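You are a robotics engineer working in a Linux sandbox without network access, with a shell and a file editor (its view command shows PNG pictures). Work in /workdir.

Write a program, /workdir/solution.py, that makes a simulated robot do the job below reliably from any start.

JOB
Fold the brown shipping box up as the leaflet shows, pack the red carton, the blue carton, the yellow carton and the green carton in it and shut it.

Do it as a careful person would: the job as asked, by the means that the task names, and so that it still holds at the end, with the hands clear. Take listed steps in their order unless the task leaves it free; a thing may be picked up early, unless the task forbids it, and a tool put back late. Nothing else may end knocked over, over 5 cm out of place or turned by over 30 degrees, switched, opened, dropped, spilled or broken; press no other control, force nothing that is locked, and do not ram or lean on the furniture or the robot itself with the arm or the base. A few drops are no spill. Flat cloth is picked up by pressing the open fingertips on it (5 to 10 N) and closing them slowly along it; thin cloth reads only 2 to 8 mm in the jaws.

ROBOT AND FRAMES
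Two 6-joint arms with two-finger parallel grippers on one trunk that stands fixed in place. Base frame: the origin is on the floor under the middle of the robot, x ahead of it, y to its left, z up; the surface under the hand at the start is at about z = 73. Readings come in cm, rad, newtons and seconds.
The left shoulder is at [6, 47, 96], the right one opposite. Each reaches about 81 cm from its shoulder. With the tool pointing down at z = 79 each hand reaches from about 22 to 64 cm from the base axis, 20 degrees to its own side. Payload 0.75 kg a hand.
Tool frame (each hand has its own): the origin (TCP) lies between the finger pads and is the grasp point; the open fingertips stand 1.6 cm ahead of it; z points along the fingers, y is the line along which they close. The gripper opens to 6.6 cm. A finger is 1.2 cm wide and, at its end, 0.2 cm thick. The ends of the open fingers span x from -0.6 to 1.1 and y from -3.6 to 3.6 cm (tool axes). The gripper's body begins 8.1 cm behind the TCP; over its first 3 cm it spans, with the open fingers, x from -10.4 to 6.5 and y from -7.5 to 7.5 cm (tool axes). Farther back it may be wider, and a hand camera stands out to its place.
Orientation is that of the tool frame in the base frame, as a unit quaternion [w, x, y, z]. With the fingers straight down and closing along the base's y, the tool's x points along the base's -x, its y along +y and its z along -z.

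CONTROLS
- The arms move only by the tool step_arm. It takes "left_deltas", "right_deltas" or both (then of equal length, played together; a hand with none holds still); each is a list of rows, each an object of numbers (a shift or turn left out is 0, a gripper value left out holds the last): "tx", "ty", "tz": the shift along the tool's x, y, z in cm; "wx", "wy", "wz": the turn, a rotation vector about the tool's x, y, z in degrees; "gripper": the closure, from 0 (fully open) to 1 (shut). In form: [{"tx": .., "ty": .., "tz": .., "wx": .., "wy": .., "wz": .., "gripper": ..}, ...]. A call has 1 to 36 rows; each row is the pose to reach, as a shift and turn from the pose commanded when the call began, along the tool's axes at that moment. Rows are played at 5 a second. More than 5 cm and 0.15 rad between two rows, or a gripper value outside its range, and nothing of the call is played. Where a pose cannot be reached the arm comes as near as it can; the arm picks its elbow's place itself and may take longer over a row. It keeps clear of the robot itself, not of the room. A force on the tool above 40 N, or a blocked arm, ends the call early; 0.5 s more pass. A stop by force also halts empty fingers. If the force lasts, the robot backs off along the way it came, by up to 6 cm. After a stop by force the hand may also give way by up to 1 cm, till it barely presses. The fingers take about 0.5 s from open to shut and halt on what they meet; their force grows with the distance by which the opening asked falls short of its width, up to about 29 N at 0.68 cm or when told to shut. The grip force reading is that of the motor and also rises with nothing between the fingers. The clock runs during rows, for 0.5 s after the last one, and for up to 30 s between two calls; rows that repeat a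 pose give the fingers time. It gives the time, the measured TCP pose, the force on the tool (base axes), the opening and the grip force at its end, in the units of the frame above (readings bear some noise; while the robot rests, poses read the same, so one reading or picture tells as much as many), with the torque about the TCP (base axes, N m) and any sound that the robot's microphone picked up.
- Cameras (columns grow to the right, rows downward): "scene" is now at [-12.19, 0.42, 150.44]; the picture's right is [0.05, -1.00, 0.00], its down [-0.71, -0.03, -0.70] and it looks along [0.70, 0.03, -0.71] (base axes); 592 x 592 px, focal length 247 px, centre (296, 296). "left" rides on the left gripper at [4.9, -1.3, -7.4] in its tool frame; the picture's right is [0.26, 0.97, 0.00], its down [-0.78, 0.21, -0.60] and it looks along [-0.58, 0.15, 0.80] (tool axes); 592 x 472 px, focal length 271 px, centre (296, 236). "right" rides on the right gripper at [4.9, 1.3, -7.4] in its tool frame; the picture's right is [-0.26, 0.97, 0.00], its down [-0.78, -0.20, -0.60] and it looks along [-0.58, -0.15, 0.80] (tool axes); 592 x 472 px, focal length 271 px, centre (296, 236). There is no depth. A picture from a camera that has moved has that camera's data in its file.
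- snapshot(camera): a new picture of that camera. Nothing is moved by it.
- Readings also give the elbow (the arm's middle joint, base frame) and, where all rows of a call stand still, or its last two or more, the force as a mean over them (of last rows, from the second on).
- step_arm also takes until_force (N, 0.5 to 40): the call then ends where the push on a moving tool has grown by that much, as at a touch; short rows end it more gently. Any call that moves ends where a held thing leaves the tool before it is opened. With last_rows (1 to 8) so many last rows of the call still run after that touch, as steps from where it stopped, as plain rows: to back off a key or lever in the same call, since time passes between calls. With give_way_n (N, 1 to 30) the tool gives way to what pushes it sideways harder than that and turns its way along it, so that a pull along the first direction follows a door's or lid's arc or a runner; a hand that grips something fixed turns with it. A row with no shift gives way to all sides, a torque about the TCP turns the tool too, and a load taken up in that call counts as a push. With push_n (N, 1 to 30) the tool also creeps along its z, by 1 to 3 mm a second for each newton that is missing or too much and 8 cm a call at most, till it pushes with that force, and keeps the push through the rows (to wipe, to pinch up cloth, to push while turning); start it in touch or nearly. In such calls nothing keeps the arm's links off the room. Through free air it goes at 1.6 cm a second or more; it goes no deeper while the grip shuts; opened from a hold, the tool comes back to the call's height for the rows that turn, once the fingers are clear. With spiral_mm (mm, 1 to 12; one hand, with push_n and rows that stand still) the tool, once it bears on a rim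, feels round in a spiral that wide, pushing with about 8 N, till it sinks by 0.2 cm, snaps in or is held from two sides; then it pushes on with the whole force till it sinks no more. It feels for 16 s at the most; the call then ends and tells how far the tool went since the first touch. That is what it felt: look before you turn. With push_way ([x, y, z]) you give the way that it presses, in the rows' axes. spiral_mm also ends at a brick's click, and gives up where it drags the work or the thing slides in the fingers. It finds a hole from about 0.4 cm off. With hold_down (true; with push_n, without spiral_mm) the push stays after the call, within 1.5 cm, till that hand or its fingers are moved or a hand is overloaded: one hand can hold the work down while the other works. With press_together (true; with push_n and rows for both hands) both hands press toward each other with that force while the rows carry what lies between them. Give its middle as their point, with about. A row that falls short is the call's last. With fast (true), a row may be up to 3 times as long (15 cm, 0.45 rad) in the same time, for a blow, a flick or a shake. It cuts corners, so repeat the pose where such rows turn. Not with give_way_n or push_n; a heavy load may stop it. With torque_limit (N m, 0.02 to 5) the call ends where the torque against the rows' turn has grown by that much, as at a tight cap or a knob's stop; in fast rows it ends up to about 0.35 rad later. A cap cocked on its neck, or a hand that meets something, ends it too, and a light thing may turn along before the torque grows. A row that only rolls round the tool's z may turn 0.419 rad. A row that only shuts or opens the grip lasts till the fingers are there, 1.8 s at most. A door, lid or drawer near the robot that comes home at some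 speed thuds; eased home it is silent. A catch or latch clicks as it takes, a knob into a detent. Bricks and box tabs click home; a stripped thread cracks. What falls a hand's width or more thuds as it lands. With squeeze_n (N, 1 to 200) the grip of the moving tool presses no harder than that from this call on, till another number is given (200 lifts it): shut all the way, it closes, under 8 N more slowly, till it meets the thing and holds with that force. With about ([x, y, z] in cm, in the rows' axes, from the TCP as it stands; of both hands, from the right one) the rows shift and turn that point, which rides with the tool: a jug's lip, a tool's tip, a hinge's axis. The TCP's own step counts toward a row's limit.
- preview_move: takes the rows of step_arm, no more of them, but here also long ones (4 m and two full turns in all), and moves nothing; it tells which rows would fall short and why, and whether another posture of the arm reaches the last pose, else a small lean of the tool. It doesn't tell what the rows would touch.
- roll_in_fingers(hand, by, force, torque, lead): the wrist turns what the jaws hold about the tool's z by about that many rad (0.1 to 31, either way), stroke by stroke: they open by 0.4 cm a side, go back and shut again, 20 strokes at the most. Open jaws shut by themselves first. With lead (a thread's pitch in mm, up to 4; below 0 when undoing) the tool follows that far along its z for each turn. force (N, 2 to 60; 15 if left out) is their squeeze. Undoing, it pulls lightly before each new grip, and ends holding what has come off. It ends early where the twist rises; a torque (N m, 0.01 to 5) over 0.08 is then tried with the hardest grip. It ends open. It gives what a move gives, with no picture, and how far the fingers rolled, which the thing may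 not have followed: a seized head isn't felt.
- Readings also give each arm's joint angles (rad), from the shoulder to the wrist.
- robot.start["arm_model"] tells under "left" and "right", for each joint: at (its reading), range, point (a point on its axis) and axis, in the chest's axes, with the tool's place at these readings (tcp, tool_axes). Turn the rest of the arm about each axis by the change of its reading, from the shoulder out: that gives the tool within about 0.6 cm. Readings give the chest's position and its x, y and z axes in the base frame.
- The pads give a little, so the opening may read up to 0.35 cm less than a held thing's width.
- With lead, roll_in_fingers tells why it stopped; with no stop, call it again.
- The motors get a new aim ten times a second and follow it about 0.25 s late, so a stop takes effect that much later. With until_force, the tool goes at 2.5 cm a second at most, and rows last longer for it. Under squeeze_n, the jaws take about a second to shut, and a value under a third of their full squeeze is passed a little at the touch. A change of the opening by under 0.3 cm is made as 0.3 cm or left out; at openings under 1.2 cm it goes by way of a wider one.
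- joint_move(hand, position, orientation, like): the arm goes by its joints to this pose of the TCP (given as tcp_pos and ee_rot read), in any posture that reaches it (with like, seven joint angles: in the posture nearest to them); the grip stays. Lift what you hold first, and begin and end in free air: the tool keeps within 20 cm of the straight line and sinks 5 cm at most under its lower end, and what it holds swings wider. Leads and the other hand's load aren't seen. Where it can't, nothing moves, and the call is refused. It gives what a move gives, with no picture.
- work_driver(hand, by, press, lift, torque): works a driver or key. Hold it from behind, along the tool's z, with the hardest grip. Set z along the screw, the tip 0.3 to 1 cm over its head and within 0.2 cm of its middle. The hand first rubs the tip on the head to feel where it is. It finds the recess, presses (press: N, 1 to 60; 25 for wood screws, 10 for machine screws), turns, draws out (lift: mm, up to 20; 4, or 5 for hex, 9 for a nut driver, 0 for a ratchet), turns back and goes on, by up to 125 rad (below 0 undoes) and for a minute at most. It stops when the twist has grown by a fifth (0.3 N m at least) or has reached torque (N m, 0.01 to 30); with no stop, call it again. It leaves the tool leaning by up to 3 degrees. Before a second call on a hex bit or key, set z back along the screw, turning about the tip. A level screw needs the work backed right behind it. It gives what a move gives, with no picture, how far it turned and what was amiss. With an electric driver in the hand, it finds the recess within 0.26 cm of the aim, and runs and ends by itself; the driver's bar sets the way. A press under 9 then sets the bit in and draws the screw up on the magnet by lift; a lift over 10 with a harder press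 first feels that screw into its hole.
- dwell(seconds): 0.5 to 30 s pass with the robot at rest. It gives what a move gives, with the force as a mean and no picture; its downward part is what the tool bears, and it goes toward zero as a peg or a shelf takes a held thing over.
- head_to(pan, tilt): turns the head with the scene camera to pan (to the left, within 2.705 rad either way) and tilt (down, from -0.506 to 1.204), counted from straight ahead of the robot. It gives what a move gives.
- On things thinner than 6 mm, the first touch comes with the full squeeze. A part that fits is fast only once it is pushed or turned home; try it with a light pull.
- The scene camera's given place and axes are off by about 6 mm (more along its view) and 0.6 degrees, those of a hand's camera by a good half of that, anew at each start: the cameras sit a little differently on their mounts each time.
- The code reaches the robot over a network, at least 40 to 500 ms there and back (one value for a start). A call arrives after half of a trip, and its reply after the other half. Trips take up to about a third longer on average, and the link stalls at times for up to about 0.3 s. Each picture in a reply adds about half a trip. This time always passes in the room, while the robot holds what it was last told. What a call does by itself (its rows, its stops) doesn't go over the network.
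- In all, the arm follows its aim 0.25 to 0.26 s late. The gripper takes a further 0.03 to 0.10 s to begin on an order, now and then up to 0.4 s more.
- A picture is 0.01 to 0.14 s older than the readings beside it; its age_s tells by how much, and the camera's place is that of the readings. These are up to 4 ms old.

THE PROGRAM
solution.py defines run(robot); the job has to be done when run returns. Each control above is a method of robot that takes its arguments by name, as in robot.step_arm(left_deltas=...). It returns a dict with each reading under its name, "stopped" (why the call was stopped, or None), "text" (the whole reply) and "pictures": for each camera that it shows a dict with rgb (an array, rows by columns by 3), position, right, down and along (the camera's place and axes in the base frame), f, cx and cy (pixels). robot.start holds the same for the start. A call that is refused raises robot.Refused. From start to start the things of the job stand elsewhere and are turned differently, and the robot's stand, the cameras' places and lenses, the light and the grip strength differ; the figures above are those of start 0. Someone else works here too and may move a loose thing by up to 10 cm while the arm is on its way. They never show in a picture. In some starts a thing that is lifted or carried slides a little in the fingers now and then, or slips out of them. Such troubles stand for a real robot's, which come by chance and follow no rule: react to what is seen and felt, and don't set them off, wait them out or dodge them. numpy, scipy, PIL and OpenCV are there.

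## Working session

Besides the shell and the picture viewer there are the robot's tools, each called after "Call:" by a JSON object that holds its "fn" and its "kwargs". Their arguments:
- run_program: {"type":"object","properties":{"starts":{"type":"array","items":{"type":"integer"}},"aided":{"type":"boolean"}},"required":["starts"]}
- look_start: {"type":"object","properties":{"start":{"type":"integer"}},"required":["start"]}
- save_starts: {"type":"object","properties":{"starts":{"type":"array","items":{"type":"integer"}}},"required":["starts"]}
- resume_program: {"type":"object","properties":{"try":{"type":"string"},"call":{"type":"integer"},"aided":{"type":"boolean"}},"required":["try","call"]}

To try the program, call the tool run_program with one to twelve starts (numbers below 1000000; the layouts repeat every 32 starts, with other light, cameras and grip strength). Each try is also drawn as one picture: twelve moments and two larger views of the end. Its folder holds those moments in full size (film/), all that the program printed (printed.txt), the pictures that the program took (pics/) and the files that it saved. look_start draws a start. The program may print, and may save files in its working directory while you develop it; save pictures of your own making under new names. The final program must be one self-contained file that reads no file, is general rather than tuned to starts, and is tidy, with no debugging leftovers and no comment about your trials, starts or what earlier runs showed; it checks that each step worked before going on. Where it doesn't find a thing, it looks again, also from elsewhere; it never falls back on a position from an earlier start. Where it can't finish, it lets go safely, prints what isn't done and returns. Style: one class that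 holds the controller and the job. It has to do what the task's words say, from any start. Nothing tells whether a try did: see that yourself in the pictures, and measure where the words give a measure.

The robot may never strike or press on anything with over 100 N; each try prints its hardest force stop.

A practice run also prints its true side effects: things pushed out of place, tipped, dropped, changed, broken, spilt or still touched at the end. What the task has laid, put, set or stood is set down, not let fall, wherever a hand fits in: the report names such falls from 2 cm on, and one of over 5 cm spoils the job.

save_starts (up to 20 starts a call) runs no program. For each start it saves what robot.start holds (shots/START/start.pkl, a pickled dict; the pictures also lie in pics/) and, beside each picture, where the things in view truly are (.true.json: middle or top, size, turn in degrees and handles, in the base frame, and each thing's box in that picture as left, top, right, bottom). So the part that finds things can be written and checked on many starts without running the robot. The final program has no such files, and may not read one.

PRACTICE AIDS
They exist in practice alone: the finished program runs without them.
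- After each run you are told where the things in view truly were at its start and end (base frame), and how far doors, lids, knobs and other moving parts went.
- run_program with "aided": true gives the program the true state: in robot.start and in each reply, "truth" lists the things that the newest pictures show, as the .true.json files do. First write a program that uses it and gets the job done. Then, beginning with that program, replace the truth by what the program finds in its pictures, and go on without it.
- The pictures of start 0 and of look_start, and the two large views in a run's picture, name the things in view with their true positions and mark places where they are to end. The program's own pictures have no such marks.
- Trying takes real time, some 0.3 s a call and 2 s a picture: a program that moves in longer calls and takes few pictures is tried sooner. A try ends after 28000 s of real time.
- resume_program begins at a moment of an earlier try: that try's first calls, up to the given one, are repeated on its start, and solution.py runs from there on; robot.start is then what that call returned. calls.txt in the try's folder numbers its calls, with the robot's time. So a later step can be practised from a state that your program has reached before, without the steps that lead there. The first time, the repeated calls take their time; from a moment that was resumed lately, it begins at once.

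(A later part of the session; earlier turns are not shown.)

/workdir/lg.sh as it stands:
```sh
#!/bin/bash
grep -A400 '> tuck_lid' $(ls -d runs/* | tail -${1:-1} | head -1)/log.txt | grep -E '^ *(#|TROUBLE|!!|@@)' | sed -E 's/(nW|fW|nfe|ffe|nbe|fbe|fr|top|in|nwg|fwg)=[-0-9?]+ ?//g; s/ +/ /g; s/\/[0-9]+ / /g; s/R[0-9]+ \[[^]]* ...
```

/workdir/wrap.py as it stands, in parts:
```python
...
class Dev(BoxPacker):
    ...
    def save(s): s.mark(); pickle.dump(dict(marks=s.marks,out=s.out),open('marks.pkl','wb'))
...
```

```bash
cd /workdir && for d in $(ls -d runs/* | tail -400); do if [ -f $d/log.txt ] && grep -q '> tuck_lid' $d/log.txt; then echo $d; fi; done | tail -30; grep -n -A45 'def bite' final.py; grep -n -A16 '^def posed' final.py
```

```text
runs/080_start25
runs/081_start7
runs/083_start35
runs/083_start36
runs/083_start37
runs/083_start38
runs/083_start40
runs/083_start41
runs/083_start42
runs/083_start53
runs/083_start58
runs/083_start62
runs/103_start185
runs/104_start185
runs/105_start185
runs/106_start185
runs/107_start185
runs/110_start185
runs/111_start185
1159:    def bite_path(length, start, top, most):
1160-        """How the jaws fold a panel while the inner fingertip pins the card.
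1161-
1162-        Gives that fingertip's distance from the crease, and (panel's angle, jaws' tilt, gap) along the
1163-        way. The outer pad first sticks to the panel's edge, then lets it slide as the jaws close.
1164-        """
1165-        c, s = cos_sin(start)
1166-        pin, stuck_at = min(5.2, 5.9 - length * c - CARD / 2 * s), length * s - 0.25
1167-
1168-        def jaws(angle):
1169-            c, s = cos_sin(angle)
1170-            edge = np.array([length * c + CARD / 2 * s + pin, length * s - CARD / 2 * (c + 1)])
1171-            stuck = bearing(*edge) - np.degrees(np.arcsin(min(1, stuck_at / np.linalg.norm(edge))))
1172-            tilt = min(most, max(stuck, angle - 75))
1173-            ct, st = cos_sin(tilt)
1174-            gap = (edge @ [ct + 0.07 * st, st - 0.07 * ct] if angle - tilt < 86
1175-                   else (CARD / 2 * (1 + c) + pin * s) / (s * ct - c * st))
1176-            return tilt, gap, stuck
1177-
1178-        end = start
1179-        while end < top and (jaws(end + 1)[2] < most or end - most > 47):
1180-            end += 1
1181-        return pin, [(angle, *jaws(angle)[:2]) for angle in np.linspace(start, end, 9)]
1182-
1183:    def bite(self, hand, name, along, length, top, helper=None):
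1184-        """Folds a panel on the table further between the jaws; a helper lifts one that is still flat."""
1185-        panel, start = PANELS[name], 12 if helper else self.angle(name)
1186-        hinge = np.array([*panel.hinge, 0]) + along * Y
1187-
1188-        def inner(option, pin, tilt, gap, *forces, up=0):
1189-            return jaw(hinge, panel.out, self.own_side(hand), (option[0], 1), -pin, CARD + up, tilt, gap, *forces,
1190-                       finger=-1)
1191-
1192-        def way(option):
1193-            pin, path = self.bite_path(length, start, top, option[1])
1194-            return [inner(option, pin, path[0][1], min(JAW, path[0][2] + 1.3), up=8),
1195-                    *(inner(option, pin + 0.6 * (tilt > 9), tilt, gap) for _, tilt, gap in path[::4])]
1196-
1197-        leans = (30, 35, 24) if helper else (12, 6, 24, 35, 0)
1198-        option = self.approach(hand, way, [(lean, most) for most in (42, 32) for lean in leans],
1199-                               neighbour=helper and helper.pose)
1200-        pin, path = self.bite_path(length, start, top, option[1])
1201-        at, (_, tilt, gap) = partial(inner, option), path[0]
1202-        wide = min(JAW, gap + 1.3)
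1203-        self.go(hand, at(pin, tilt, wide, up=length * cos_sin(start)[1] + 1), at(pin, tilt, wide, up=0.6), step=1.2)
1204-        if helper:
1205-            leaving = helper.lift()
1206-            hinge = hinge - 0.3 * panel.out
1207-        self.go(hand, at(pin, tilt, wide, up=0.2), at(pin, tilt, wide, 16), step=0.5)
1208-        poses = [at(pin, tilt, gap, np.interp(angle, (120, 145), (16, 24)), 4,
1209-                    np.interp(angle, (50, 90, 125, 145), (0.9, 0.3, 0.3, 0.6))) for angle, tilt, gap in path]
1210-        self.go(hand, *poses[:1] * 3, squeeze_n=9)
1211-        if helper:
1212-            self.go(self.other(hand), *leaving, step=1, squeeze_n=9)
1213-        easy, (angle, tilt, gap) = sum(angle < 125 for angle, _, _ in path), path[-1]
1214-        self.go(hand, *(pose for pose in poses[1:easy] for _ in range(2)), swing=0.025, squeeze_n=9)
1215-        self.expect(name, 0.58 * angle - 3)
1216-        self.go(hand, *(pose for pose in poses[easy:] + poses[-1:] for _ in range(3)), poses[-1]._replace(push=-10 * Z),
1217-                swing=0.025, squeeze_n=20)
1218-        self.go(hand, *(at(pin, tilt, min(JAW, gap + more), 8) for more in (0.3, 0.9, 1.8, 3)),
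1219-                at(pin, tilt - 5, JAW, 2), at(pin - 0.3, tilt / 2, JAW, up=0.5), at(pin - 0.8, 0, JAW, up=2),
1220-                at(pin - 0.8, 0, JAW, up=7), step=0.6, squeeze_n=200)
1221-
1222-    def pinch(self, hand, at, tilt):
1223-        """Lifts the edge of a flat side wall a little, and gives the way to let go of it.
1224-
1225-        The inner fingertip pins the box's floor; at the given tilt the outer one just clears the table.
1226-        """
1227-        def inner(*rest, up=0):
1228-            return at(-pin, CARD + up, *rest, finger=-1)
81:def posed(point, along, side, style, gap=JAW, push=np.zeros(3)):
82-    """Fingers that reach along one direction to a point and close across it and the side direction.
83-
84-    style is (lean, flip): the hand leans toward the side, and has its camera there if flip is 1.
85-    """
86-    c, s = cos_sin(style[0])
87-    tool = frame(along * c - side * s, style[1] * (side * c + along * s))
88-    return Pose(point - along * TIP_HALF_WIDTH * abs(s), tool, gap, push)
89-
90-
91-def jaw(hinge, out, side, style, x, z, tilt, gap, down=0, inward=0, squeeze=0, finger=1):
92-    """Jaws across a crease, the outer (1) or inner (-1) fingertip x outside it and z above it."""
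93-    c, s = cos_sin(tilt)
94-    point = hinge + out * x + Z * z - finger * (out * c + Z * s) * gap / 2
95-    return posed(point, out * s - Z * c, side, style, max(0, gap - squeeze), -down * Z - inward * out)
96-
97-
```

```bash
cd /workdir && ls runs/108_start217 | head; head -3 runs/108_start217/calls.txt; wc -l runs/108_start217/calls.txt; sed -n 560,680p runs/108_start217/calls.txt | cut -c1-110; cat runs/108_start217/printed.txt | tail -5; diff <(sed -n '/def tuck_lid/,/# The job/p' final_108.py) <(sed -n '/def tuck_lid/,/# The job/p' final.py)
```

```text
calls.txt
film
film.png
pics
printed.txt
solution.py
1 1.0 s joint_move
2 4.2 s step_arm
3 5.4 s joint_move
1256 runs/108_start217/calls.txt
560 1391.0 s step_arm
561 1391.2 s snapshot
562 1393.1 s step_arm
563 1394.3 s step_arm
564 1395.8 s step_arm
565 1398.6 s step_arm
566 1400.6 s step_arm
567 1402.0 s step_arm
568 1405.3 s step_arm
569 1410.7 s step_arm
570 1411.0 s snapshot
571 1416.5 s step_arm
572 1419.8 s step_arm
573 1420.1 s snapshot
574 1423.8 s step_arm
575 1424.0 s snapshot
576 1428.0 s step_arm
577 1428.2 s snapshot
578 1431.9 s step_arm
579 1435.4 s step_arm
580 1435.7 s snapshot
581 1439.5 s step_arm
582 1439.8 s snapshot
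583 1442.6 s step_arm
584 1442.9 s snapshot
585 1444.4 s step_arm
586 1446.2 s step_arm
587 1448.0 s step_arm
588 1449.2 s step_arm
589 1455.5 s step_arm
590 1457.0 s step_arm
591 1458.2 s step_arm
592 1460.0 s step_arm
593 1460.3 s snapshot
594 1463.9 s step_arm
595 1464.2 s snapshot
596 1466.4 s step_arm
597 1466.7 s snapshot
598 1468.1 s step_arm
599 1469.9 s step_arm
600 1471.9 s step_arm
601 1473.1 s step_arm
602 1478.3 s step_arm
603 1479.9 s step_arm
604 1480.9 s step_arm
605 1482.5 s step_arm
606 1482.8 s snapshot
607 1486.5 s step_arm
608 1486.7 s snapshot
609 1492.3 s step_arm
610 1492.6 s snapshot
611 1494.3 s step_arm
612 1496.1 s step_arm
613 1498.1 s step_arm
614 1499.3 s step_arm
615 1507.6 s step_arm
616 1508.6 s step_arm
617 1510.2 s step_arm
618 1511.2 s step_arm
619 1513.0 s step_arm
620 1513.3 s snapshot
621 1516.8 s step_arm
622 1517.0 s snapshot
623 1524.0 s step_arm
624 1524.2 s snapshot
625 1525.8 s step_arm
626 1527.6 s step_arm
627 1529.8 s step_arm
628 1531.0 s step_arm
629 1538.9 s step_arm
630 1540.5 s step_arm
631 1541.7 s step_arm
632 1543.3 s step_arm
633 1543.6 s snapshot
634 1547.1 s step_arm
635 1550.4 s step_arm
636 1550.7 s snapshot
637 1554.3 s step_arm
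638 1554.6 s snapshot
639 1558.1 s step_arm
640 1558.4 s snapshot
641 1560.2 s step_arm
642 1561.6 s step_arm
643 1563.0 s step_arm
644 1565.8 s step_arm
645 1569.3 s step_arm
646 1569.6 s snapshot
647 1576.5 s step_arm
648 1577.5 s step_arm
649 1577.8 s snapshot
650 1580.5 s step_arm
651 1582.3 s step_arm
652 1584.8 s step_arm
653 1586.8 s step_arm
654 1588.2 s step_arm
655 1591.7 s step_arm
656 1594.4 s step_arm
657 1594.7 s snapshot
658 1598.0 s step_arm
659 1605.9 s step_arm
660 1610.5 s step_arm
661 1611.9 s step_arm
662 1613.9 s step_arm
663 1615.3 s step_arm
664 1617.0 s step_arm
665 1618.4 s step_arm
666 1620.9 s step_arm
667 1624.3 s step_arm
668 1624.6 s snapshot
669 1629.1 s step_arm
670 1629.4 s snapshot
671 1633.4 s step_arm
672 1637.0 s step_arm
673 1637.3 s snapshot
674 1639.2 s step_arm
675 1640.4 s step_arm
676 1641.8 s step_arm
677 1646.0 s step_arm
678 1648.0 s step_arm
679 1649.4 s step_arm
680 1652.9 s step_arm
shutting the lid: stopped in row 4 (left hand): the force on the tool passed its limit at 40 N (the readings are from after the stop); the commanded pose is now the measured one
shutting the lid: stopped in row 31 (left hand): the force on the tool passed its limit at 59 N (the readings are from after the stop); the commanded pose is now the measured one
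shutting the lid: stopped in row 2 (left hand): the force on the tool passed its limit at 40 N (the readings are from after the stop); the commanded pose is now the measured one
shutting the lid: shutting the lid did not succeed
Stopped, as shutting the lid did not succeed. Not done: shutting the lid.
19c19
<             above = [moved(drawn[-1], 7 * Z)] if ajar else [moved(high, 9 * Z), moved(start, 4.5 * Z), start, *drawn]
---
>             above = [moved(drawn[-1], 7 * Z)] if low else [moved(high, 9 * Z), moved(start, 4.5 * Z), start, *drawn]
25,26c25
<         ajar = self.slope() > 145
<         if ajar:  # it stays so only with the flap on or in the front wall
---
>         if self.slope() > 145:  # it stays ajar only with the flap on or in the front wall
29a29,30
>         elif self.tucked or self.angle("lid") > 40:
>             self.push_lid_over()
34c35,40
<         style = self.approach(self.fore, way, styles(0, 12))
---
>         low, held = self.slope() > 145, self.aimed(self.rear).gap < 1
>         if held:
>             style = self.choose(self.fore, way, styles(0, 12))
>             self.travel(self.fore, way(style)[0])
>         else:
>             style = self.approach(self.fore, way, styles(0, 12))
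35a42,44
>         if held:
>             self.go(self.rear, moved(self.aimed(self.rear), 5 * Y + 4 * Z))
>         self.tucked = True
56a66
>         self.go(self.fore, moved(self.aimed(self.fore), 11 * Z - 3 * Y))
60a71,76
>         with suppress(RuntimeError):
>             self.gauge_lid()
>             if self.slope() > 145:
>                 return
>         for name, angle in (("back", 40), ("lid", 50), ("flap", 45)):  # it has sprung open
>             self.expect(name, angle)
```

```bash
cd /workdir && for d in runs/080_start25 runs/081_start7 runs/083_start35 runs/083_start36 runs/083_start37 runs/083_start40 runs/083_start53 runs/083_start58 runs/104_start185 runs/105_start185 runs/106_start185 runs/107_start185; do echo $d; grep -A400 '> tuck_lid' $d/log.txt | grep -E '^ *(#|TROUBLE)' | sed -E 's/(nW|fW|nfe|ffe|nbe|fbe|fr|top|in|nwg|fwg)=[-0-9?]+ ?//g; s/ +/ /g; s/\/[0-9]+ / /g; s/R[0-9]+ \[[^]]*\] e\[[^]]*\]/R/' | grep -E 'bk=(8|9)' | grep -v snap | sed -n 5,16p | cut -c1-150; done
```

```text
runs/080_start25
 #643 L6 [-0.04 -4.08 8.64] e[-0.04 0.3 0.11] F[-4. 4. -1.] w4.0 R F[4. 4. 2.] w4.9 | [ 40. 19.5 182. ] t0 bk=8 lid=78 flap=66 
 #644 L6 [ 0.06 -4.39 6.32] e[0.06 0.42 0.03] F[-1. 0. 2.] w4.0 | [ 40. 19.5 182. ] t0 bk=8 lid=78 flap=66? 
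 #645 L3 [ 0.21 -6.29 6.14] e[ 0.21 -0.09 -0.35] F[ 3. -3. 1.] w6.6 R F[1. 0. 1.] w4.9 | [ 40. 19.6 182. ] t0 bk=8 lid=77 flap=66? 
 #646 L7 [ 0.68 -6.91 3.93] e[ 0.68 -0.46 -1.11] F[ 3. -3. 1.] w6.6 | [ 40. 19.6 182. ] t0 bk=8 lid=76 flap=66? 
 #670 R F[4. 5. 2.] w4.9 | [ 40.2 15.1 183. ] t0 bk=9 lid=90 flap=66 
 #671 R F[4. 4. 1.] w4.9 | [ 40.2 15.1 183. ] t0 bk=9 lid=91 flap=66 
 #672 R F[5. 5. 2.] w4.9 | [ 40. 19.3 182. ] t0 bk=8 lid=78 flap=66 
 #673 L2 [ 0.03 -5.3 9. ] e[0.03 0.03 0.03] F[ 3. -5. 0.] w6.0 | [ 40. 19.4 183. ] t0 bk=8 lid=78 flap=66 
 #674 L6 [-0.14 -3.99 8.72] e[-0.14 0.39 0.2 ] F[-4. 4. -2.] w4.0 R F[2. 2. 2.] w4.9 | [ 40. 19.8 183. ] t0 bk=8 lid=77 flap=66 
 #675 L6 [ 0.11 -4.45 6.32] e[0.11 0.36 0.02] F[-1. 0. 2.] w4.0 | [ 40. 19.8 183. ] t0 bk=8 lid=77 flap=66? 
 #676 L3 [ 0.4 -6.26 6.14] e[ 0.4 -0.06 -0.34] F[ 4. -5. 0.] w6.6 R F[0. 1. 0.] w4.9 | [ 40. 19.9 183. ] t0 bk=8 lid=76 flap=66? 
 #677 L7 [ 0.62 -6.9 4.03] e[ 0.62 -0.45 -1.01] F[ 3. -4. 1.] w6.6 | [ 40. 19.9 183. ] t0 bk=8 lid=75 flap=66? 
runs/081_start7
 #643 R F[ 4. -4. 2.] w5.9 | [ 39.8 15.1 183. ] t0 bk=88 lid=70 flap=66 
 #644 L6 [-0. 9.11 3.6 ] e[-0. 0.01 0.01] F[5. 7. 2.] w4.9 R F[-4. 1. -0.] w4.0 | [ 39.9 14.4 183. ] t0 bk=86 lid=75 flap=97 
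 #645 R F[-1. -1. 2.] w4.0 | [ 39.9 14.4 183. ] t0 bk=86 lid=83 flap=98 
 #646 L3 [0. 8.91 3.75] e[-0. -0.2 0.16] F[2. 1. 2.] w4.9 R F[ 5. -3. 3.] w6.6 | [ 39.6 16. 183. ] t0 bk=86 lid=82 flap=92 
 #647 R F[ 4. -3. 8.] w6.6 | [ 39.6 16.1 183. ] t0 bk=89 lid=93 flap=87 
 #648 L15 [ 0.07 12.22 7.44] e[ 0.07 0.12 -0.14] F[-5. -4. -3.] w4.9 R F[ 0. -1. -4.] w6.6 | [ 39.6 16.1 183. ] t0 bk=89 lid=93 flap=87 
 #649 L12 [12.41 46.85 19.11] e[-0.05 0.04 0.11] F[-5. -4. -1.] w6.6 | [ 39.6 16.1 183. ] t0 bk=89 lid=93 flap=87 
 #650 R F[-4. 3. 0.] w6.6 | [ 39.6 16.1 183. ] t0 bk=89? lid=93 flap=87 
 #651 | [ 39.6 16.1 183. ] t0 bk=89? lid=93 flap=87 
 #653 R F[-5. 3. 1.] w6.6 | [ 39.6 16.1 183. ] t0 bk=89 lid=93 flap=87 
 #655 R F[-1. 0. 2.] w6.6 | [ 39.6 16.1 183. ] t0 bk=89 lid=93 flap=87 
runs/083_start35
 #660 L6 [-0.01 -4.35 8.54] e[-0.01 0.04 0.01] F[-3. -0. -1.] w4.0 R F[4. 7. 2.] w4.9 | [ 39.9 14.3 183. ] t0 bk=87 lid=73 flap=99 
 #661 L6 [-0.09 -4.77 6.5 ] e[-0.09 0.05 0.2 ] F[-1. -1. 3.] w4.0 | [ 40. 14.3 183. ] t0 bk=88 lid=82 flap=101 
 #662 L3 [ 0.12 -6.14 6.5 ] e[0.12 0.06 0.01] F[ 3. -2. 3.] w6.6 R F[2. 2. 2.] w4.9 | [ 39.8 15. 183. ] t0 bk=87 lid=82 flap=92 
 #663 L7 [ 0.48 -6.96 4.37] e[ 0.48 -0.51 -0.67] F[ 2. -4. 4.] w6.6 | [ 39.8 15.1 183. ] t0 bk=90 lid=92 flap=88 
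 #664 L15 [ 0.12 -6.55 10.91] e[ 0.12 -0.09 -0.13] F[-0. -1. -4.] w6.6 R F[-5. -4. -3.] w4.9 | [ 39.8 15.1 183. ] t0 bk=90 lid=93 flap=87 
 #665 L13 [ 8.89 -19.01 18.98] e[ 0.04 -0.1 -0.02] F[-4. 4. -1.] w6.6 | [ 39.8 15.1 183. ] t0 bk=90 lid=93 flap=87? 
 #666 R F[-5. -2. -0.] w6.6 | [ 39.8 15.1 183. ] t0 bk=90? lid=93 flap=87 
 #667 | [ 39.8 15.1 183. ] t0 bk=90? lid=93 flap=87 
 #669 L8 [ 9.02 -8.37 23.38] e[ 0.06 -0.19 -0.12] F[-4. 3. -0.] w6.6 | [ 39.8 15.1 183. ] t0 bk=90? lid=93 flap=87 
 #671 L8 [ 8.85 -18.36 18.99] e[ 0.07 -0.11 -0.01] F[-0. 1. 2.] w6.6 | [ 39.8 15.1 183. ] t0 bk=90? lid=93 flap=87 
runs/083_start36
 #680 L6 [-0.04 -4.14 8.69] e[-0.04 0.25 0.16] F[-4. 1. -1.] w4.0 R F[3. 5. 1.] w5.0 | [ 39.3 14.4 183. ] t0 bk=87 lid=72 flap=102 
 #681 L6 [-0.09 -4.64 6.46] e[-0.09 0.18 0.16] F[-1. -3. 3.] w4.0 | [ 39.3 14.4 183. ] t0 bk=88 lid=82 flap=103 
 #682 L3 [ 0.17 -6.04 6.54] e[0.17 0.16 0.05] F[ 3. -1. 3.] w6.6 R F[2. 1. 1.] w5.0 | [ 39.1 15.1 182. ] t0 bk=87 lid=81 flap=92 
 #683 L7 [ 0.48 -6.81 4.36] e[ 0.48 -0.36 -0.68] F[ 3. -4. 4.] w6.6 | [ 39.1 15.2 182. ] t0 bk=90 lid=93 flap=87 
 #684 L15 [ 0.08 -6.26 11.02] e[ 0.08 0.19 -0.02] F[ 0. -1. -4.] w6.6 R F[-3. -5. -4.] w5.0 | [ 39.1 15.2 182. ] t0 bk=88 lid=94 flap=85 
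 #685 L13 [ 8.66 -18.92 19.04] e[-0.04 0.04 0.04] F[-5. 4. -1.] w6.6 | [ 39.1 15.2 182. ] t0 bk=88 lid=94 flap=85 
 #686 R F[-4. -3. -2.] w6.6 | [ 39.1 15.2 182. ] t0 bk=88? lid=94 flap=85 
 #687 | [ 39.1 15.2 182. ] t0 bk=88? lid=94 flap=85 
 #689 L8 [ 8.99 -8.25 23.42] e[ 0.08 -0.09 -0.05] F[-3. 2. -0.] w6.6 | [ 39.1 15.2 182. ] t0 bk=88 lid=94 flap=85 
 #691 L8 [ 8.85 -18.54 19. ] e[-0.02 -0.04 -0. ] F[-0. 1. 2.] w6.6 | [ 39.1 15.2 182. ] t0 bk=88? lid=94 flap=85 
runs/083_start37
 #613 L6 [-0.09 -4.29 8.56] e[-0.09 0.1 0.03] F[-4. 2. -1.] w4.0 R F[4. 7. 2.] w4.9 | [ 39.7 14.8 184. ] t0 bk=87 lid=74 flap=96 
 #614 L6 [-0.1 -4.77 6.48] e[-0.1 0.05 0.19] F[-0. -2. 2.] w4.0 | [ 39.7 14.7 184. ] t0 bk=87 lid=82 flap=97 
 #615 L3 [ 0.17 -6.16 6.43] e[ 0.17 0.04 -0.06] F[ 2. -2. 2.] w6.6 R F[2. 2. 2.] w4.9 | [ 39.5 15.3 184. ] t0 bk=87 lid=83 flap=92 
 #616 L7 [ 0.39 -6.81 4.43] e[ 0.39 -0.36 -0.61] F[ 2. -4. 6.] w6.5 | [ 39.5 15.3 184. ] t0 bk=88 lid=94 flap=86 
 #617 L15 [ 0.18 -6.46 10.99] e[ 0.17 -0. -0.05] F[ 0. -0. -4.] w6.5 R F[-3. -3. -3.] w4.9 | [ 39.5 15.3 184. ] t0 bk=88 lid=94 flap=85 
 #618 L13 [ 8.8 -18.95 18.92] e[ 0.06 -0.08 -0.08] F[-4. 2. -0.] w6.5 | [ 39.5 15.3 184. ] t0 bk=88 lid=94 flap=85 
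 #619 R F[-4. -3. -1.] w6.6 | [ 39.5 15.3 184. ] t0 bk=88? lid=94 flap=85 
 #620 | [ 39.5 15.3 184. ] t0 bk=88? lid=94 flap=85 
 #622 L8 [ 9.02 -8.29 23.38] e[ 0.1 -0.12 -0.04] F[-4. 3. -0.] w6.5 | [ 39.5 15.3 184. ] t0 bk=88 lid=94 flap=85 
 #624 L8 [ 8.86 -18.89 19. ] e[ 0.04 -0.21 0. ] F[ 0. -0. 0.] w6.5 | [ 39.5 15.3 184. ] t0 bk=88? lid=94 flap=85 
runs/083_start40
 #665 L6 [0.06 9. 3.61] e[ 0.05 -0.1 0.02] F[3. 7. 2.] w5.0 R F[-4. 2. -0.] w4.0 | [ 40.3 14.6 183. ] t0 bk=88 lid=72 flap=103 
 #666 R F[-2. -1. 2.] w4.0 | [ 40.4 14.6 183. ] t0 bk=88 lid=81 flap=106 
 #667 L3 [0.11 8.94 3.62] e[ 0.11 -0.16 0.03] F[5. 4. 3.] w5.0 R F[ 3. -2. 2.] w6.6 | [ 40.2 15.2 182. ] t0 bk=89 lid=81 flap=94 
 #668 R F[ 3. -3. 5.] w6.6 | [ 40.2 15.3 182. ] t0 bk=90 lid=92 flap=88 
 #669 L15 [ 0.05 12.21 7.36] e[ 0.04 0.11 -0.23] F[-5. -5. -4.] w5.0 R F[ 0. 0. -3.] w6.6 | [ 40.2 15.3 182. ] t0 bk=90 lid=92 flap=88 
 #670 L12 [11.73 47.12 18.89] e[ 0.06 0.08 -0.11] F[-5. -2. -0.] w6.6 | [ 40.2 15.3 182. ] t0 bk=90? lid=92 flap=88 
 #671 R F[-3. 3. -0.] w6.6 | [ 40.2 15.3 182. ] t0 bk=90? lid=92 flap=88 
 #672 | [ 40.2 15.3 182. ] t0 bk=90? lid=92 flap=88 
 #674 R F[-4. 3. 1.] w6.6 | [ 40.2 15.3 182. ] t0 bk=90? lid=92 flap=88 
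 #676 R F[-0. 1. 2.] w6.6 | [ 40.2 15.3 182. ] t0 bk=90? lid=92 flap=88 
runs/083_start53
 #837 L2 [-0.03 -5.37 9.13] e[-0.03 -0.04 0.16] F[ 3. -4. 1.] w5.9 | [ 39.7 14.3 183. ] t0 bk=89 lid=69 flap=65 
 #838 L6 [-0.09 -4.2 8.7 ] e[-0.09 0.19 0.17] F[-3. 2. 0.] w4.0 R F[5. 7. 2.] w4.9 | [ 39.7 14.1 183. ] t0 bk=87 lid=73 flap=105 
 #839 L6 [-0.01 -4.65 6.52] e[-0.01 0.17 0.22] F[-1. -2. 3.] w4.0 | [ 39.7 14.1 183. ] t0 bk=87 lid=82 flap=106 
 #840 L3 [ 0.14 -6.07 6.42] e[ 0.14 0.13 -0.07] F[ 4. -3. 2.] w6.6 R F[3. 2. 2.] w4.9 | [ 39.5 14.8 183. ] t0 bk=87 lid=82 flap=92 
 #841 L7 [ 0.47 -6.79 4.4 ] e[ 0.47 -0.34 -0.64] F[ 3. -4. 6.] w6.5 | [ 39.5 14.8 183. ] t0 bk=90 lid=93 flap=87 
 #842 L15 [ 0.23 -6.29 11.02] e[ 0.22 0.17 -0.03] F[ 2. -0. -4.] w6.6 R F[-5. -4. -4.] w4.9 | [ 39.5 14.8 183. ] t0 bk=90 lid=93 flap=87 
 #843 L13 [ 8.84 -18.99 18.99] e[ 0.05 0.14 -0.01] F[-5. 3. -1.] w6.6 | [ 39.5 14.8 183. ] t0 bk=90 lid=93 flap=87 
 #844 R F[-3. -4. -0.] w6.6 | [ 39.5 14.8 183. ] t0 bk=90? lid=93 flap=87 
 #845 | [ 39.5 14.8 183. ] t0 bk=90? lid=93 flap=87 
 #847 L8 [ 9.04 -8.03 23.4 ] e[ 0.11 0.08 -0.06] F[-4. 3. 0.] w6.6 | [ 39.5 14.8 183. ] t0 bk=90 lid=93 flap=87 
 #849 L8 [ 8.89 -18.36 18.91] e[ 0.08 0.09 -0.09] F[-1. 1. 1.] w6.6 | [ 39.5 14.8 183. ] t0 bk=90? lid=93 flap=87 
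runs/083_start58
 #654 L2 [-0.17 -5.29 9.01] e[-0.17 0.04 0.03] F[ 3. -4. 2.] w6.0 | [ 39.6 15.1 183. ] t0 bk=90 lid=67 flap=70 
 #655 L6 [-0.21 -4.17 8.79] e[-0.21 0.22 0.26] F[-4. 0. -0.] w4.0 R F[4. 6. 2.] w5.0 | [ 39.6 14.8 183. ] t0 bk=86 lid=73 flap=105 
 #656 L6 [-0.03 -4.6 6.37] e[-0.03 0.21 0.07] F[-2. -2. 2.] w4.0 | [ 39.6 14.7 183. ] t0 bk=87 lid=82 flap=107 
 #657 L3 [ 0.16 -6.06 6.26] e[ 0.16 0.14 -0.23] F[ 4. -2. 2.] w6.6 R F[2. 2. 2.] w5.0 | [ 39.4 15.3 182. ] t0 bk=88 lid=82 flap=94 
 #658 L7 [ 0.41 -6.66 4.39] e[ 0.41 -0.21 -0.65] F[ 3. -4. 6.] w6.6 | [ 39.4 15.3 182. ] t0 bk=90 lid=92 flap=88 
 #659 L15 [-0.08 -6.13 11.28] e[-0.09 0.33 0.23] F[ 1. -1. -3.] w6.6 R F[-4. -4. -3.] w5.0 | [ 39.4 15.3 182. ] t0 bk=90 lid=92 flap=88 
 #660 L13 [ 8.82 -18.56 18.95] e[ 0.05 0.09 -0.05] F[-3. 4. -1.] w6.6 | [ 39.4 15.3 182. ] t0 bk=90 lid=92 flap=88 
 #661 R F[-4. -3. -0.] w6.6 | [ 39.4 15.3 182. ] t0 bk=90? lid=92 flap=88 
 #662 | [ 39.4 15.3 182. ] t0 bk=90? lid=92 flap=88 
 #664 L8 [ 9.03 -8.1 23.46] e[ 0.09 0.02 -0.01] F[-3. 2. 0.] w6.6 | [ 39.4 15.3 182. ] t0 bk=90 lid=92 flap=88 
 #666 L8 [ 8.81 -18. 18.85] e[ 0.06 0.17 -0.15] F[-0. 0. 2.] w6.6 | [ 39.4 15.3 182. ] t0 bk=90? lid=92 flap=88 
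runs/104_start185
 #27 R F[5. 5. 1.] w4.9 | [ 40.2 14.9 183. ] t0 bk=90 lid=66 flap=66 
 #28 L2 [-0.02 -5.41 8.97] e[-0.02 -0.09 -0.01] F[ 3. -3. 2.] w6.0 | [ 40.2 15. 182. ] t0 bk=90 lid=67 flap=66 
 #29 L5 [ 0. -4.68 8.75] e[0. 0.09 0.14] F[ 3. -4. 1.] w4.6 R F[3. 4. 1.] w4.9 | [ 40.3 14.7 183. ] t0 bk=87 lid=72 flap=84 
 #30 L6 [-0.16 -4.95 6.99] e[-0.16 0.26 0.68] F[ 4. -5. 15.] w4.8 | [ 40.3 14.7 183. ] t0 bk=87 lid=78 flap=87 
 #31 L3 [ 0.18 -6.32 6.2 ] e[ 0.18 -0.12 -0.29] F[ 3. -3. 2.] w6.6 R F[4. 2. 1.] w4.9 | [ 40.3 14.7 183. ] t0 bk=90 lid=80 flap=66 
 #32 L2 [ 0.13 -6.54 5.65] e[ 0.13 -0.15 -0.21] F[ 2. -3. 4.] w6.6 | [ 40.3 14.7 183. ] t0 bk=90 lid=84 flap=50 
 #33 L5 [ 0.21 -6.49 5.02] e[ 0.21 -0.04 -0.02] F[ 5. -5. 16.] w6.6 | [ 40.3 14.7 183. ] t0 bk=89 lid=89 flap=12 
 #34 L15 [ 0.12 -6.33 11.06] e[0.11 0.12 0.02] F[ 1. -1. -3.] w6.6 R F[-5. -4. -2.] w4.9 | [ 40.4 14.6 183. ] t0 bk=84 lid=68 flap=37 
 #127 L6 [-0.15 -5.03 6.7 ] e[-0.15 0.18 0.39] F[-2. 0. 6.] w4.8 | [ 40.4 27.6 180. ] t0 bk=9 lid=108 flap=76 
runs/105_start185
 #27 R F[4. 6. 3.] w4.9 | [ 40.2 14.9 182. ] t0 bk=90 lid=66 flap=66 
 #28 L2 [-0.13 -5.46 9.1 ] e[-0.13 -0.14 0.13] F[ 4. -4. 2.] w6.0 | [ 40.2 15. 182. ] t0 bk=90 lid=67 flap=67 
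 #29 L5 [ 0.03 -4.7 8.74] e[0.03 0.07 0.12] F[ 2. -4. 2.] w4.6 R F[4. 4. 2.] w4.9 | [ 40.2 14.7 182. ] t0 bk=87 lid=72 flap=83 
 #30 L6 [-0.14 -4.98 7. ] e[-0.14 0.23 0.69] F[ 4. -3. 14.] w4.8 | [ 40.3 14.6 182. ] t0 bk=86 lid=79 flap=85 
 #31 L5 [ 0.02 -5.34 8.96] e[ 0.02 -0.02 -0.01] F[ 3. -4. -0.] w5.9 | [ 40.3 14.7 183. ] t0 bk=88 lid=70 flap=67 
 #32 L6 [-0.18 -4.21 8.82] e[-0.18 -0.02 0.28] F[-4. -0. -0.] w3.7 R F[4. 8. 2.] w4.9 | [ 40.3 14.8 182. ] t0 bk=87 lid=72 flap=113 
 #33 L6 [-0.18 -4.66 6.4 ] e[-0.18 -0.03 0.06] F[-1. -1. 1.] w3.7 | [ 40.4 14.9 183. ] t0 bk=89 lid=79 flap=118 
 #34 L4 [ 0.06 -6.22 6.29] e[ 0.06 -0.02 -0.19] F[ 3. -2. 2.] w6.6 R F[-6. -4. -3.] w4.9 | [ 40.3 15.6 182. ] t0 bk=87 lid=82 flap=92 
 #35 L2 [ 0.2 -6.58 5.57] e[ 0.2 -0.19 -0.28] F[ 2. -3. 2.] w6.6 | [ 40.3 15.6 182. ] t0 bk=88 lid=87 flap=91 
 #36 L5 [ 0.31 -6.87 4.38] e[ 0.31 -0.42 -0.66] F[ 3. -4. 5.] w6.6 | [ 40.2 15.6 182. ] t0 bk=89 lid=94 flap=86 
 #37 L15 [ 0.09 -6.38 11.17] e[0.08 0.08 0.13] F[ 1. -0. -3.] w6.6 R F[-5. -4. -2.] w4.9 | [ 40.2 15.6 182. ] t0 bk=88 lid=94 flap=86 
 #38 L13 [ 8.63 -18.91 19.09] e[ 0. -0.14 0.09] F[-3. 4. -1.] w6.6 | [ 40.2 15.6 182. ] t0 bk=88 lid=94 flap=86 
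runs/106_start185
runs/107_start185
 #12 R F[5. 4. 2.] w4.9 | [ 40.1 15.7 181. ] t0 bk=86 lid=80 flap=89 
 #13 R F[2. 2. 2.] w4.9 | [ 40.1 15.7 181. ] t0 bk=86 lid=80 flap=89 
 #14 R F[5. 4. 2.] w4.9 | [ 40.1 15.7 181. ] t0 bk=86 lid=80 flap=89 
 #15 L2 [ 0.04 -5.32 8.8 ] e[ 0.05 -0. -0.06] F[ 3. -3. 0.] w5.9 | [ 40.1 15.7 181. ] t0 bk=86 lid=80 flap=89 
 #16 L6 [-0.27 -4.45 8.66] e[-0.27 -0.22 0.24] F[-3. -4. 2.] w3.7 R F[ 5. 11. 1.] w4.9 | [ 40.4 15.5 181. ] t0 bk=86 lid=80 flap=89 
 #17 L6 [-0.15 -4.76 6.26] e[-0.15 -0.11 0.04] F[-2. -3. 3.] w3.6 | [ 40.1 15.5 181. ] t0 bk=87 lid=84 flap=103 
 #18 L4 [ 0.1 -6.04 6.4 ] e[0.1 0.14 0.02] F[ 5. -2. 2.] w6.6 R F[4. 4. 2.] w4.9 | [ 40. 15.8 181. ] t0 bk=86 lid=82 flap=92 
 #19 L2 [ 0.22 -6.52 5.41] e[ 0.22 -0.15 -0.33] F[ 3. -2. 1.] w6.6 | [ 40. 15.8 181. ] t0 bk=87 lid=88 flap=90 
 #20 L5 [ 0.28 -6.8 4.24] e[ 0.28 -0.36 -0.69] F[ 3. -3. 4.] w6.6 | [ 40. 15.8 181. ] t0 bk=89 lid=94 flap=86 
 #21 L15 [ 0.06 -6.38 11.07] e[0.05 0.07 0.14] F[ 1. -1. -2.] w6.6 R F[-4. -5. -2.] w4.9 | [ 40. 15.8 181. ] t0 bk=88 lid=94 flap=85 
 #22 L12 [ 9.06 -17.65 19.11] e[-0.12 -0.1 0.11] F[-3. 2. -1.] w6.6 | [ 40. 15.8 181. ] t0 bk=88 lid=94 flap=85 
 #23 R F[-4. -2. -1.] w6.6 | [ 40. 15.8 181. ] t0 bk=88 lid=94 flap=85 
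```

```bash
cd /workdir && sed -n 680,760p runs/108_start217/calls.txt | awk '{printf "%s:%.1f%s ", $1, $2-p, ($4=="snapshot"?"S":($4=="dwell"?"D":"")); p=$2} END{print ""}'; sed -n 640,680p runs/108_start217/calls.txt | awk '{printf "%s:%.1f%s ", $1, $2-p, ($4=="snapshot"?"S":($4=="dwell"?"D":"")); p=$2} END{print ""}'; for s in 193 198 205 210 211 212 214 219 215; do echo; echo $s; tail -32 runs/108_start$s/calls.txt | awk '{printf "%s:%.1f%s ", $1, $2-p, ($4=="snapshot"?"S":($4=="dwell"?"D":"")); p=$2} END{print ""}'; done; ls runs/108_start217/pics | grep png | sed -n '150,215p' | tr '\n' ' '; cat sh.py
```

```text
680:1652.9 681:3.3 682:0.3S 683:3.6 684:2.1 685:0.3S 686:6.4 687:2.0 688:3.4 689:0.3S 690:7.6 691:3.3 692:1.0 693:2.4 694:1.2 695:2.0 696:2.1 697:1.7 698:1.2 699:1.8 700:3.8 701:3.5 702:3.3 703:3.7D 704:0.3S 705:3.9 706:0.3S 707:4.6 708:2.1 709:0.3S 710:6.3 711:2.8 712:3.4 713:0.3S 714:6.3 715:3.3 716:1.0 717:2.5 718:1.2 719:2.0 720:1.6 721:2.2 722:1.8 723:2.1 724:2.0 725:1.8 726:2.1 727:2.0 728:1.6 729:1.2 730:3.8 731:1.1 732:3.4 733:1.1 734:3.2 735:3.8D 736:0.3S 737:5.3 738:1.8 739:0.3S 740:3.6 741:1.8 742:1.8 743:1.6 744:2.4 745:2.2 746:0.3S 747:0.5S 748:2.2 749:1.4 750:1.4 751:3.0 752:1.0 753:2.4 754:1.8 755:0.3S 756:2.7 757:4.0 758:1.4 759:0.3S 760:2.4 
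640:1558.4S 641:1.8 642:1.4 643:1.4 644:2.8 645:3.5 646:0.3S 647:6.9 648:1.0 649:0.3S 650:2.7 651:1.8 652:2.5 653:2.0 654:1.4 655:3.5 656:2.7 657:0.3S 658:3.3 659:7.9 660:4.6 661:1.4 662:2.0 663:1.4 664:1.7 665:1.4 666:2.5 667:3.4 668:0.3S 669:4.5 670:0.3S 671:4.0 672:3.6 673:0.3S 674:1.9 675:1.2 676:1.4 677:4.2 678:2.0 679:1.4 680:3.5 

193
631:1436.9 632:1.4 633:4.1 634:1.9 635:1.4 636:3.3 637:3.2 638:0.2S 639:3.4 640:2.0 641:0.2S 642:6.1 643:3.5 644:0.2S 645:7.5 646:3.2 647:0.9 648:2.3 649:1.1 650:2.0 651:1.9 652:1.9 653:1.2 654:1.7 655:3.7 656:3.3 657:3.2 658:3.6D 659:0.2S 660:4.2 661:0.1S 662:4.2 

198
626:1403.3 627:1.2 628:4.0 629:1.8 630:1.3 631:3.4 632:3.1 633:0.1S 634:3.3 635:1.9 636:0.1S 637:6.0 638:3.9 639:0.1S 640:7.5 641:3.1 642:0.9 643:2.2 644:1.0 645:1.8 646:2.0 647:1.4 648:1.0 649:1.6 650:3.7 651:3.2 652:3.1 653:3.7D 654:0.1S 655:3.9 656:0.1S 657:4.2 

205
609:1563.5 610:4.4 611:2.1 612:1.5 613:3.6 614:3.4 615:0.4S 616:3.7 617:2.2 618:0.4S 619:6.5 620:2.1 621:3.5 622:0.4S 623:7.9 624:3.4 625:1.1 626:2.5 627:1.3 628:2.2 629:2.1 630:1.7 631:1.3 632:2.0 633:3.9 634:3.6 635:3.4 636:3.9D 637:0.4S 638:4.5 639:0.4S 640:4.5 

210
605:1526.5 606:1.4 607:4.2 608:2.0 609:1.4 610:3.6 611:3.3 612:0.2S 613:3.7 614:2.0 615:0.4S 616:6.3 617:3.6 618:0.4S 619:7.8 620:3.3 621:1.1 622:2.4 623:1.2 624:2.1 625:2.0 626:1.6 627:1.2 628:1.8 629:3.8 630:3.5 631:3.4 632:3.8D 633:0.3S 634:4.8 635:0.4S 636:4.4 

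211
615:1468.0 616:4.2 617:2.0 618:1.3 619:3.5 620:3.2 621:0.3S 622:3.5 623:2.1 624:0.3S 625:6.3 626:1.9 627:3.4 628:0.2S 629:7.5 630:3.3 631:0.9 632:2.4 633:1.1 634:2.0 635:2.5 636:1.8 637:1.1 638:1.8 639:3.8 640:3.4 641:3.3 642:3.7D 643:0.3S 644:4.2 645:0.2S 646:4.3 

212
611:1394.6 612:1.3 613:4.1 614:1.9 615:1.3 616:3.4 617:3.2 618:0.2S 619:3.4 620:1.9 621:0.2S 622:6.2 623:3.5 624:0.1S 625:7.6 626:3.2 627:0.9 628:2.2 629:1.1 630:2.0 631:2.0 632:1.7 633:1.1 634:1.7 635:3.7 636:3.4 637:3.3 638:3.6D 639:0.2S 640:3.7 641:0.2S 642:4.3 

214
557:1322.4 558:1.3 559:4.1 560:1.8 561:1.3 562:3.4 563:3.2 564:0.2S 565:3.4 566:2.0 567:0.1S 568:6.2 569:3.5 570:0.2S 571:7.6 572:3.1 573:1.0 574:2.2 575:1.1 576:1.9 577:2.0 578:1.4 579:1.1 580:1.7 581:3.7 582:3.4 583:3.2 584:3.6D 585:0.1S 586:4.0 587:0.1S 588:4.0 

219
674:1582.7 675:4.3 676:1.9 677:1.3 678:3.5 679:3.2 680:0.2S 681:3.6 682:2.1 683:0.2S 684:6.2 685:2.1 686:3.4 687:0.2S 688:7.6 689:3.4 690:0.9 691:2.4 692:1.2 693:1.9 694:2.0 695:1.5 696:1.1 697:1.8 698:3.7 699:3.4 700:3.2 701:3.7D 702:0.2S 703:4.8 704:0.2S 705:3.9 

215
729:1840.6 730:0.4S 731:3.7 732:2.1 733:0.3S 734:6.5 735:1.6 736:3.4 737:0.3S 738:8.0 739:3.4 740:1.0 741:2.5 742:1.2 743:2.1 744:2.0 745:1.7 746:1.4 747:1.9 748:3.9 749:3.5 750:3.3 751:3.8D 752:0.3S 753:4.4 754:0.3S 755:4.0 756:3.6 757:0.3S 758:0.6S 759:3.9 760:0.3S 
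430_left.png 435_right.png 443_right.png 446_right.png 455_right.png 462_right.png 470_left.png 473_right.png 479_left.png 491_left.png 494_right.png 498_left.png 517_left.png 520_left.png 523_left.png 529_right.png 532_right.png 541_right.png 544_right.png 547_right.png 553_right.png 557_right.png 560_right.png 567_right.png 570_right.png 572_right.png 580_right.png 582_right.png 586_right.png 595_right.png 598_right.png 600_right.png 610_right.png 616_left.png 625_left.png 628_left.png 630_scene.png 632_left.png 635_right.png 637_scene.png 639_left.png 648_left.png 650_scene.png 652_left.png 661_left.png 663_scene.png 665_right.png 675_right.png 677_scene.png 679_right.png 688_right.png 691_left.png 693_scene.png 695_left.png 701_right.png 704_right.png 712_left.png 723_scene.png 725_left.png 728_left.png 737_left.png 740_left.png 744_left.png 760_scene.png 762_left.png 765_left.png import sys
from off import *
ims=[]
for n in sys.argv[2:]:
    f=glob.glob(f'runs/{sys.argv[1]}/pics/{int(n):03d}_*.png')[0]; im=np.array(Image.open(f).convert('RGB')); im=(im[60:414,100:544] if 'scene' in f else cv2.resize(im,(444,354))).copy()
    cv2.putText(im,os.path.basename(f)[:-4],(5,20),0,.6,(255,0,255),2); ims.append(im)
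sheet(ims,'v.png',4)
```

```bash
cd /workdir && python3 - <<'E'
import glob,numpy as np,cv2
from PIL import Image
def pics(run): return sorted(glob.glob(f'runs/{run}/pics/*.png'),key=lambda f:int(f.split('/')[-1].split('_')[0]))
rows=[]
def row(fs):
    ims=[]
    for f in fs:
        im=np.array(Image.open(f).convert('RGB'))
        im=cv2.resize(im[130:330,150:400],(444,354)) if 'scene' in f else cv2.resize(im,(444,354))
        cv2.putText(im,f.split('/')[1][-3:]+' '+f.split('/')[-1][:-4],(5,20),0,.6,(255,0,255),2); ims.append(im)
    return np.hstack(ims)
p=pics('108_start217'); g=lambda n:[f for f in p if f.split('/')[-1].startswith(f'{n}_')][0]
rows.append(row([g(725),g(744),g(760),g(762)]))
for s in (219,211):
    q=pics(f'108_start{s}'); rows.append(row([q[-7],q[-3],q[-2],q[-1]]))
Image.fromarray(np.vstack(rows)).save('v.png')
E
```

```text
(no output)
```

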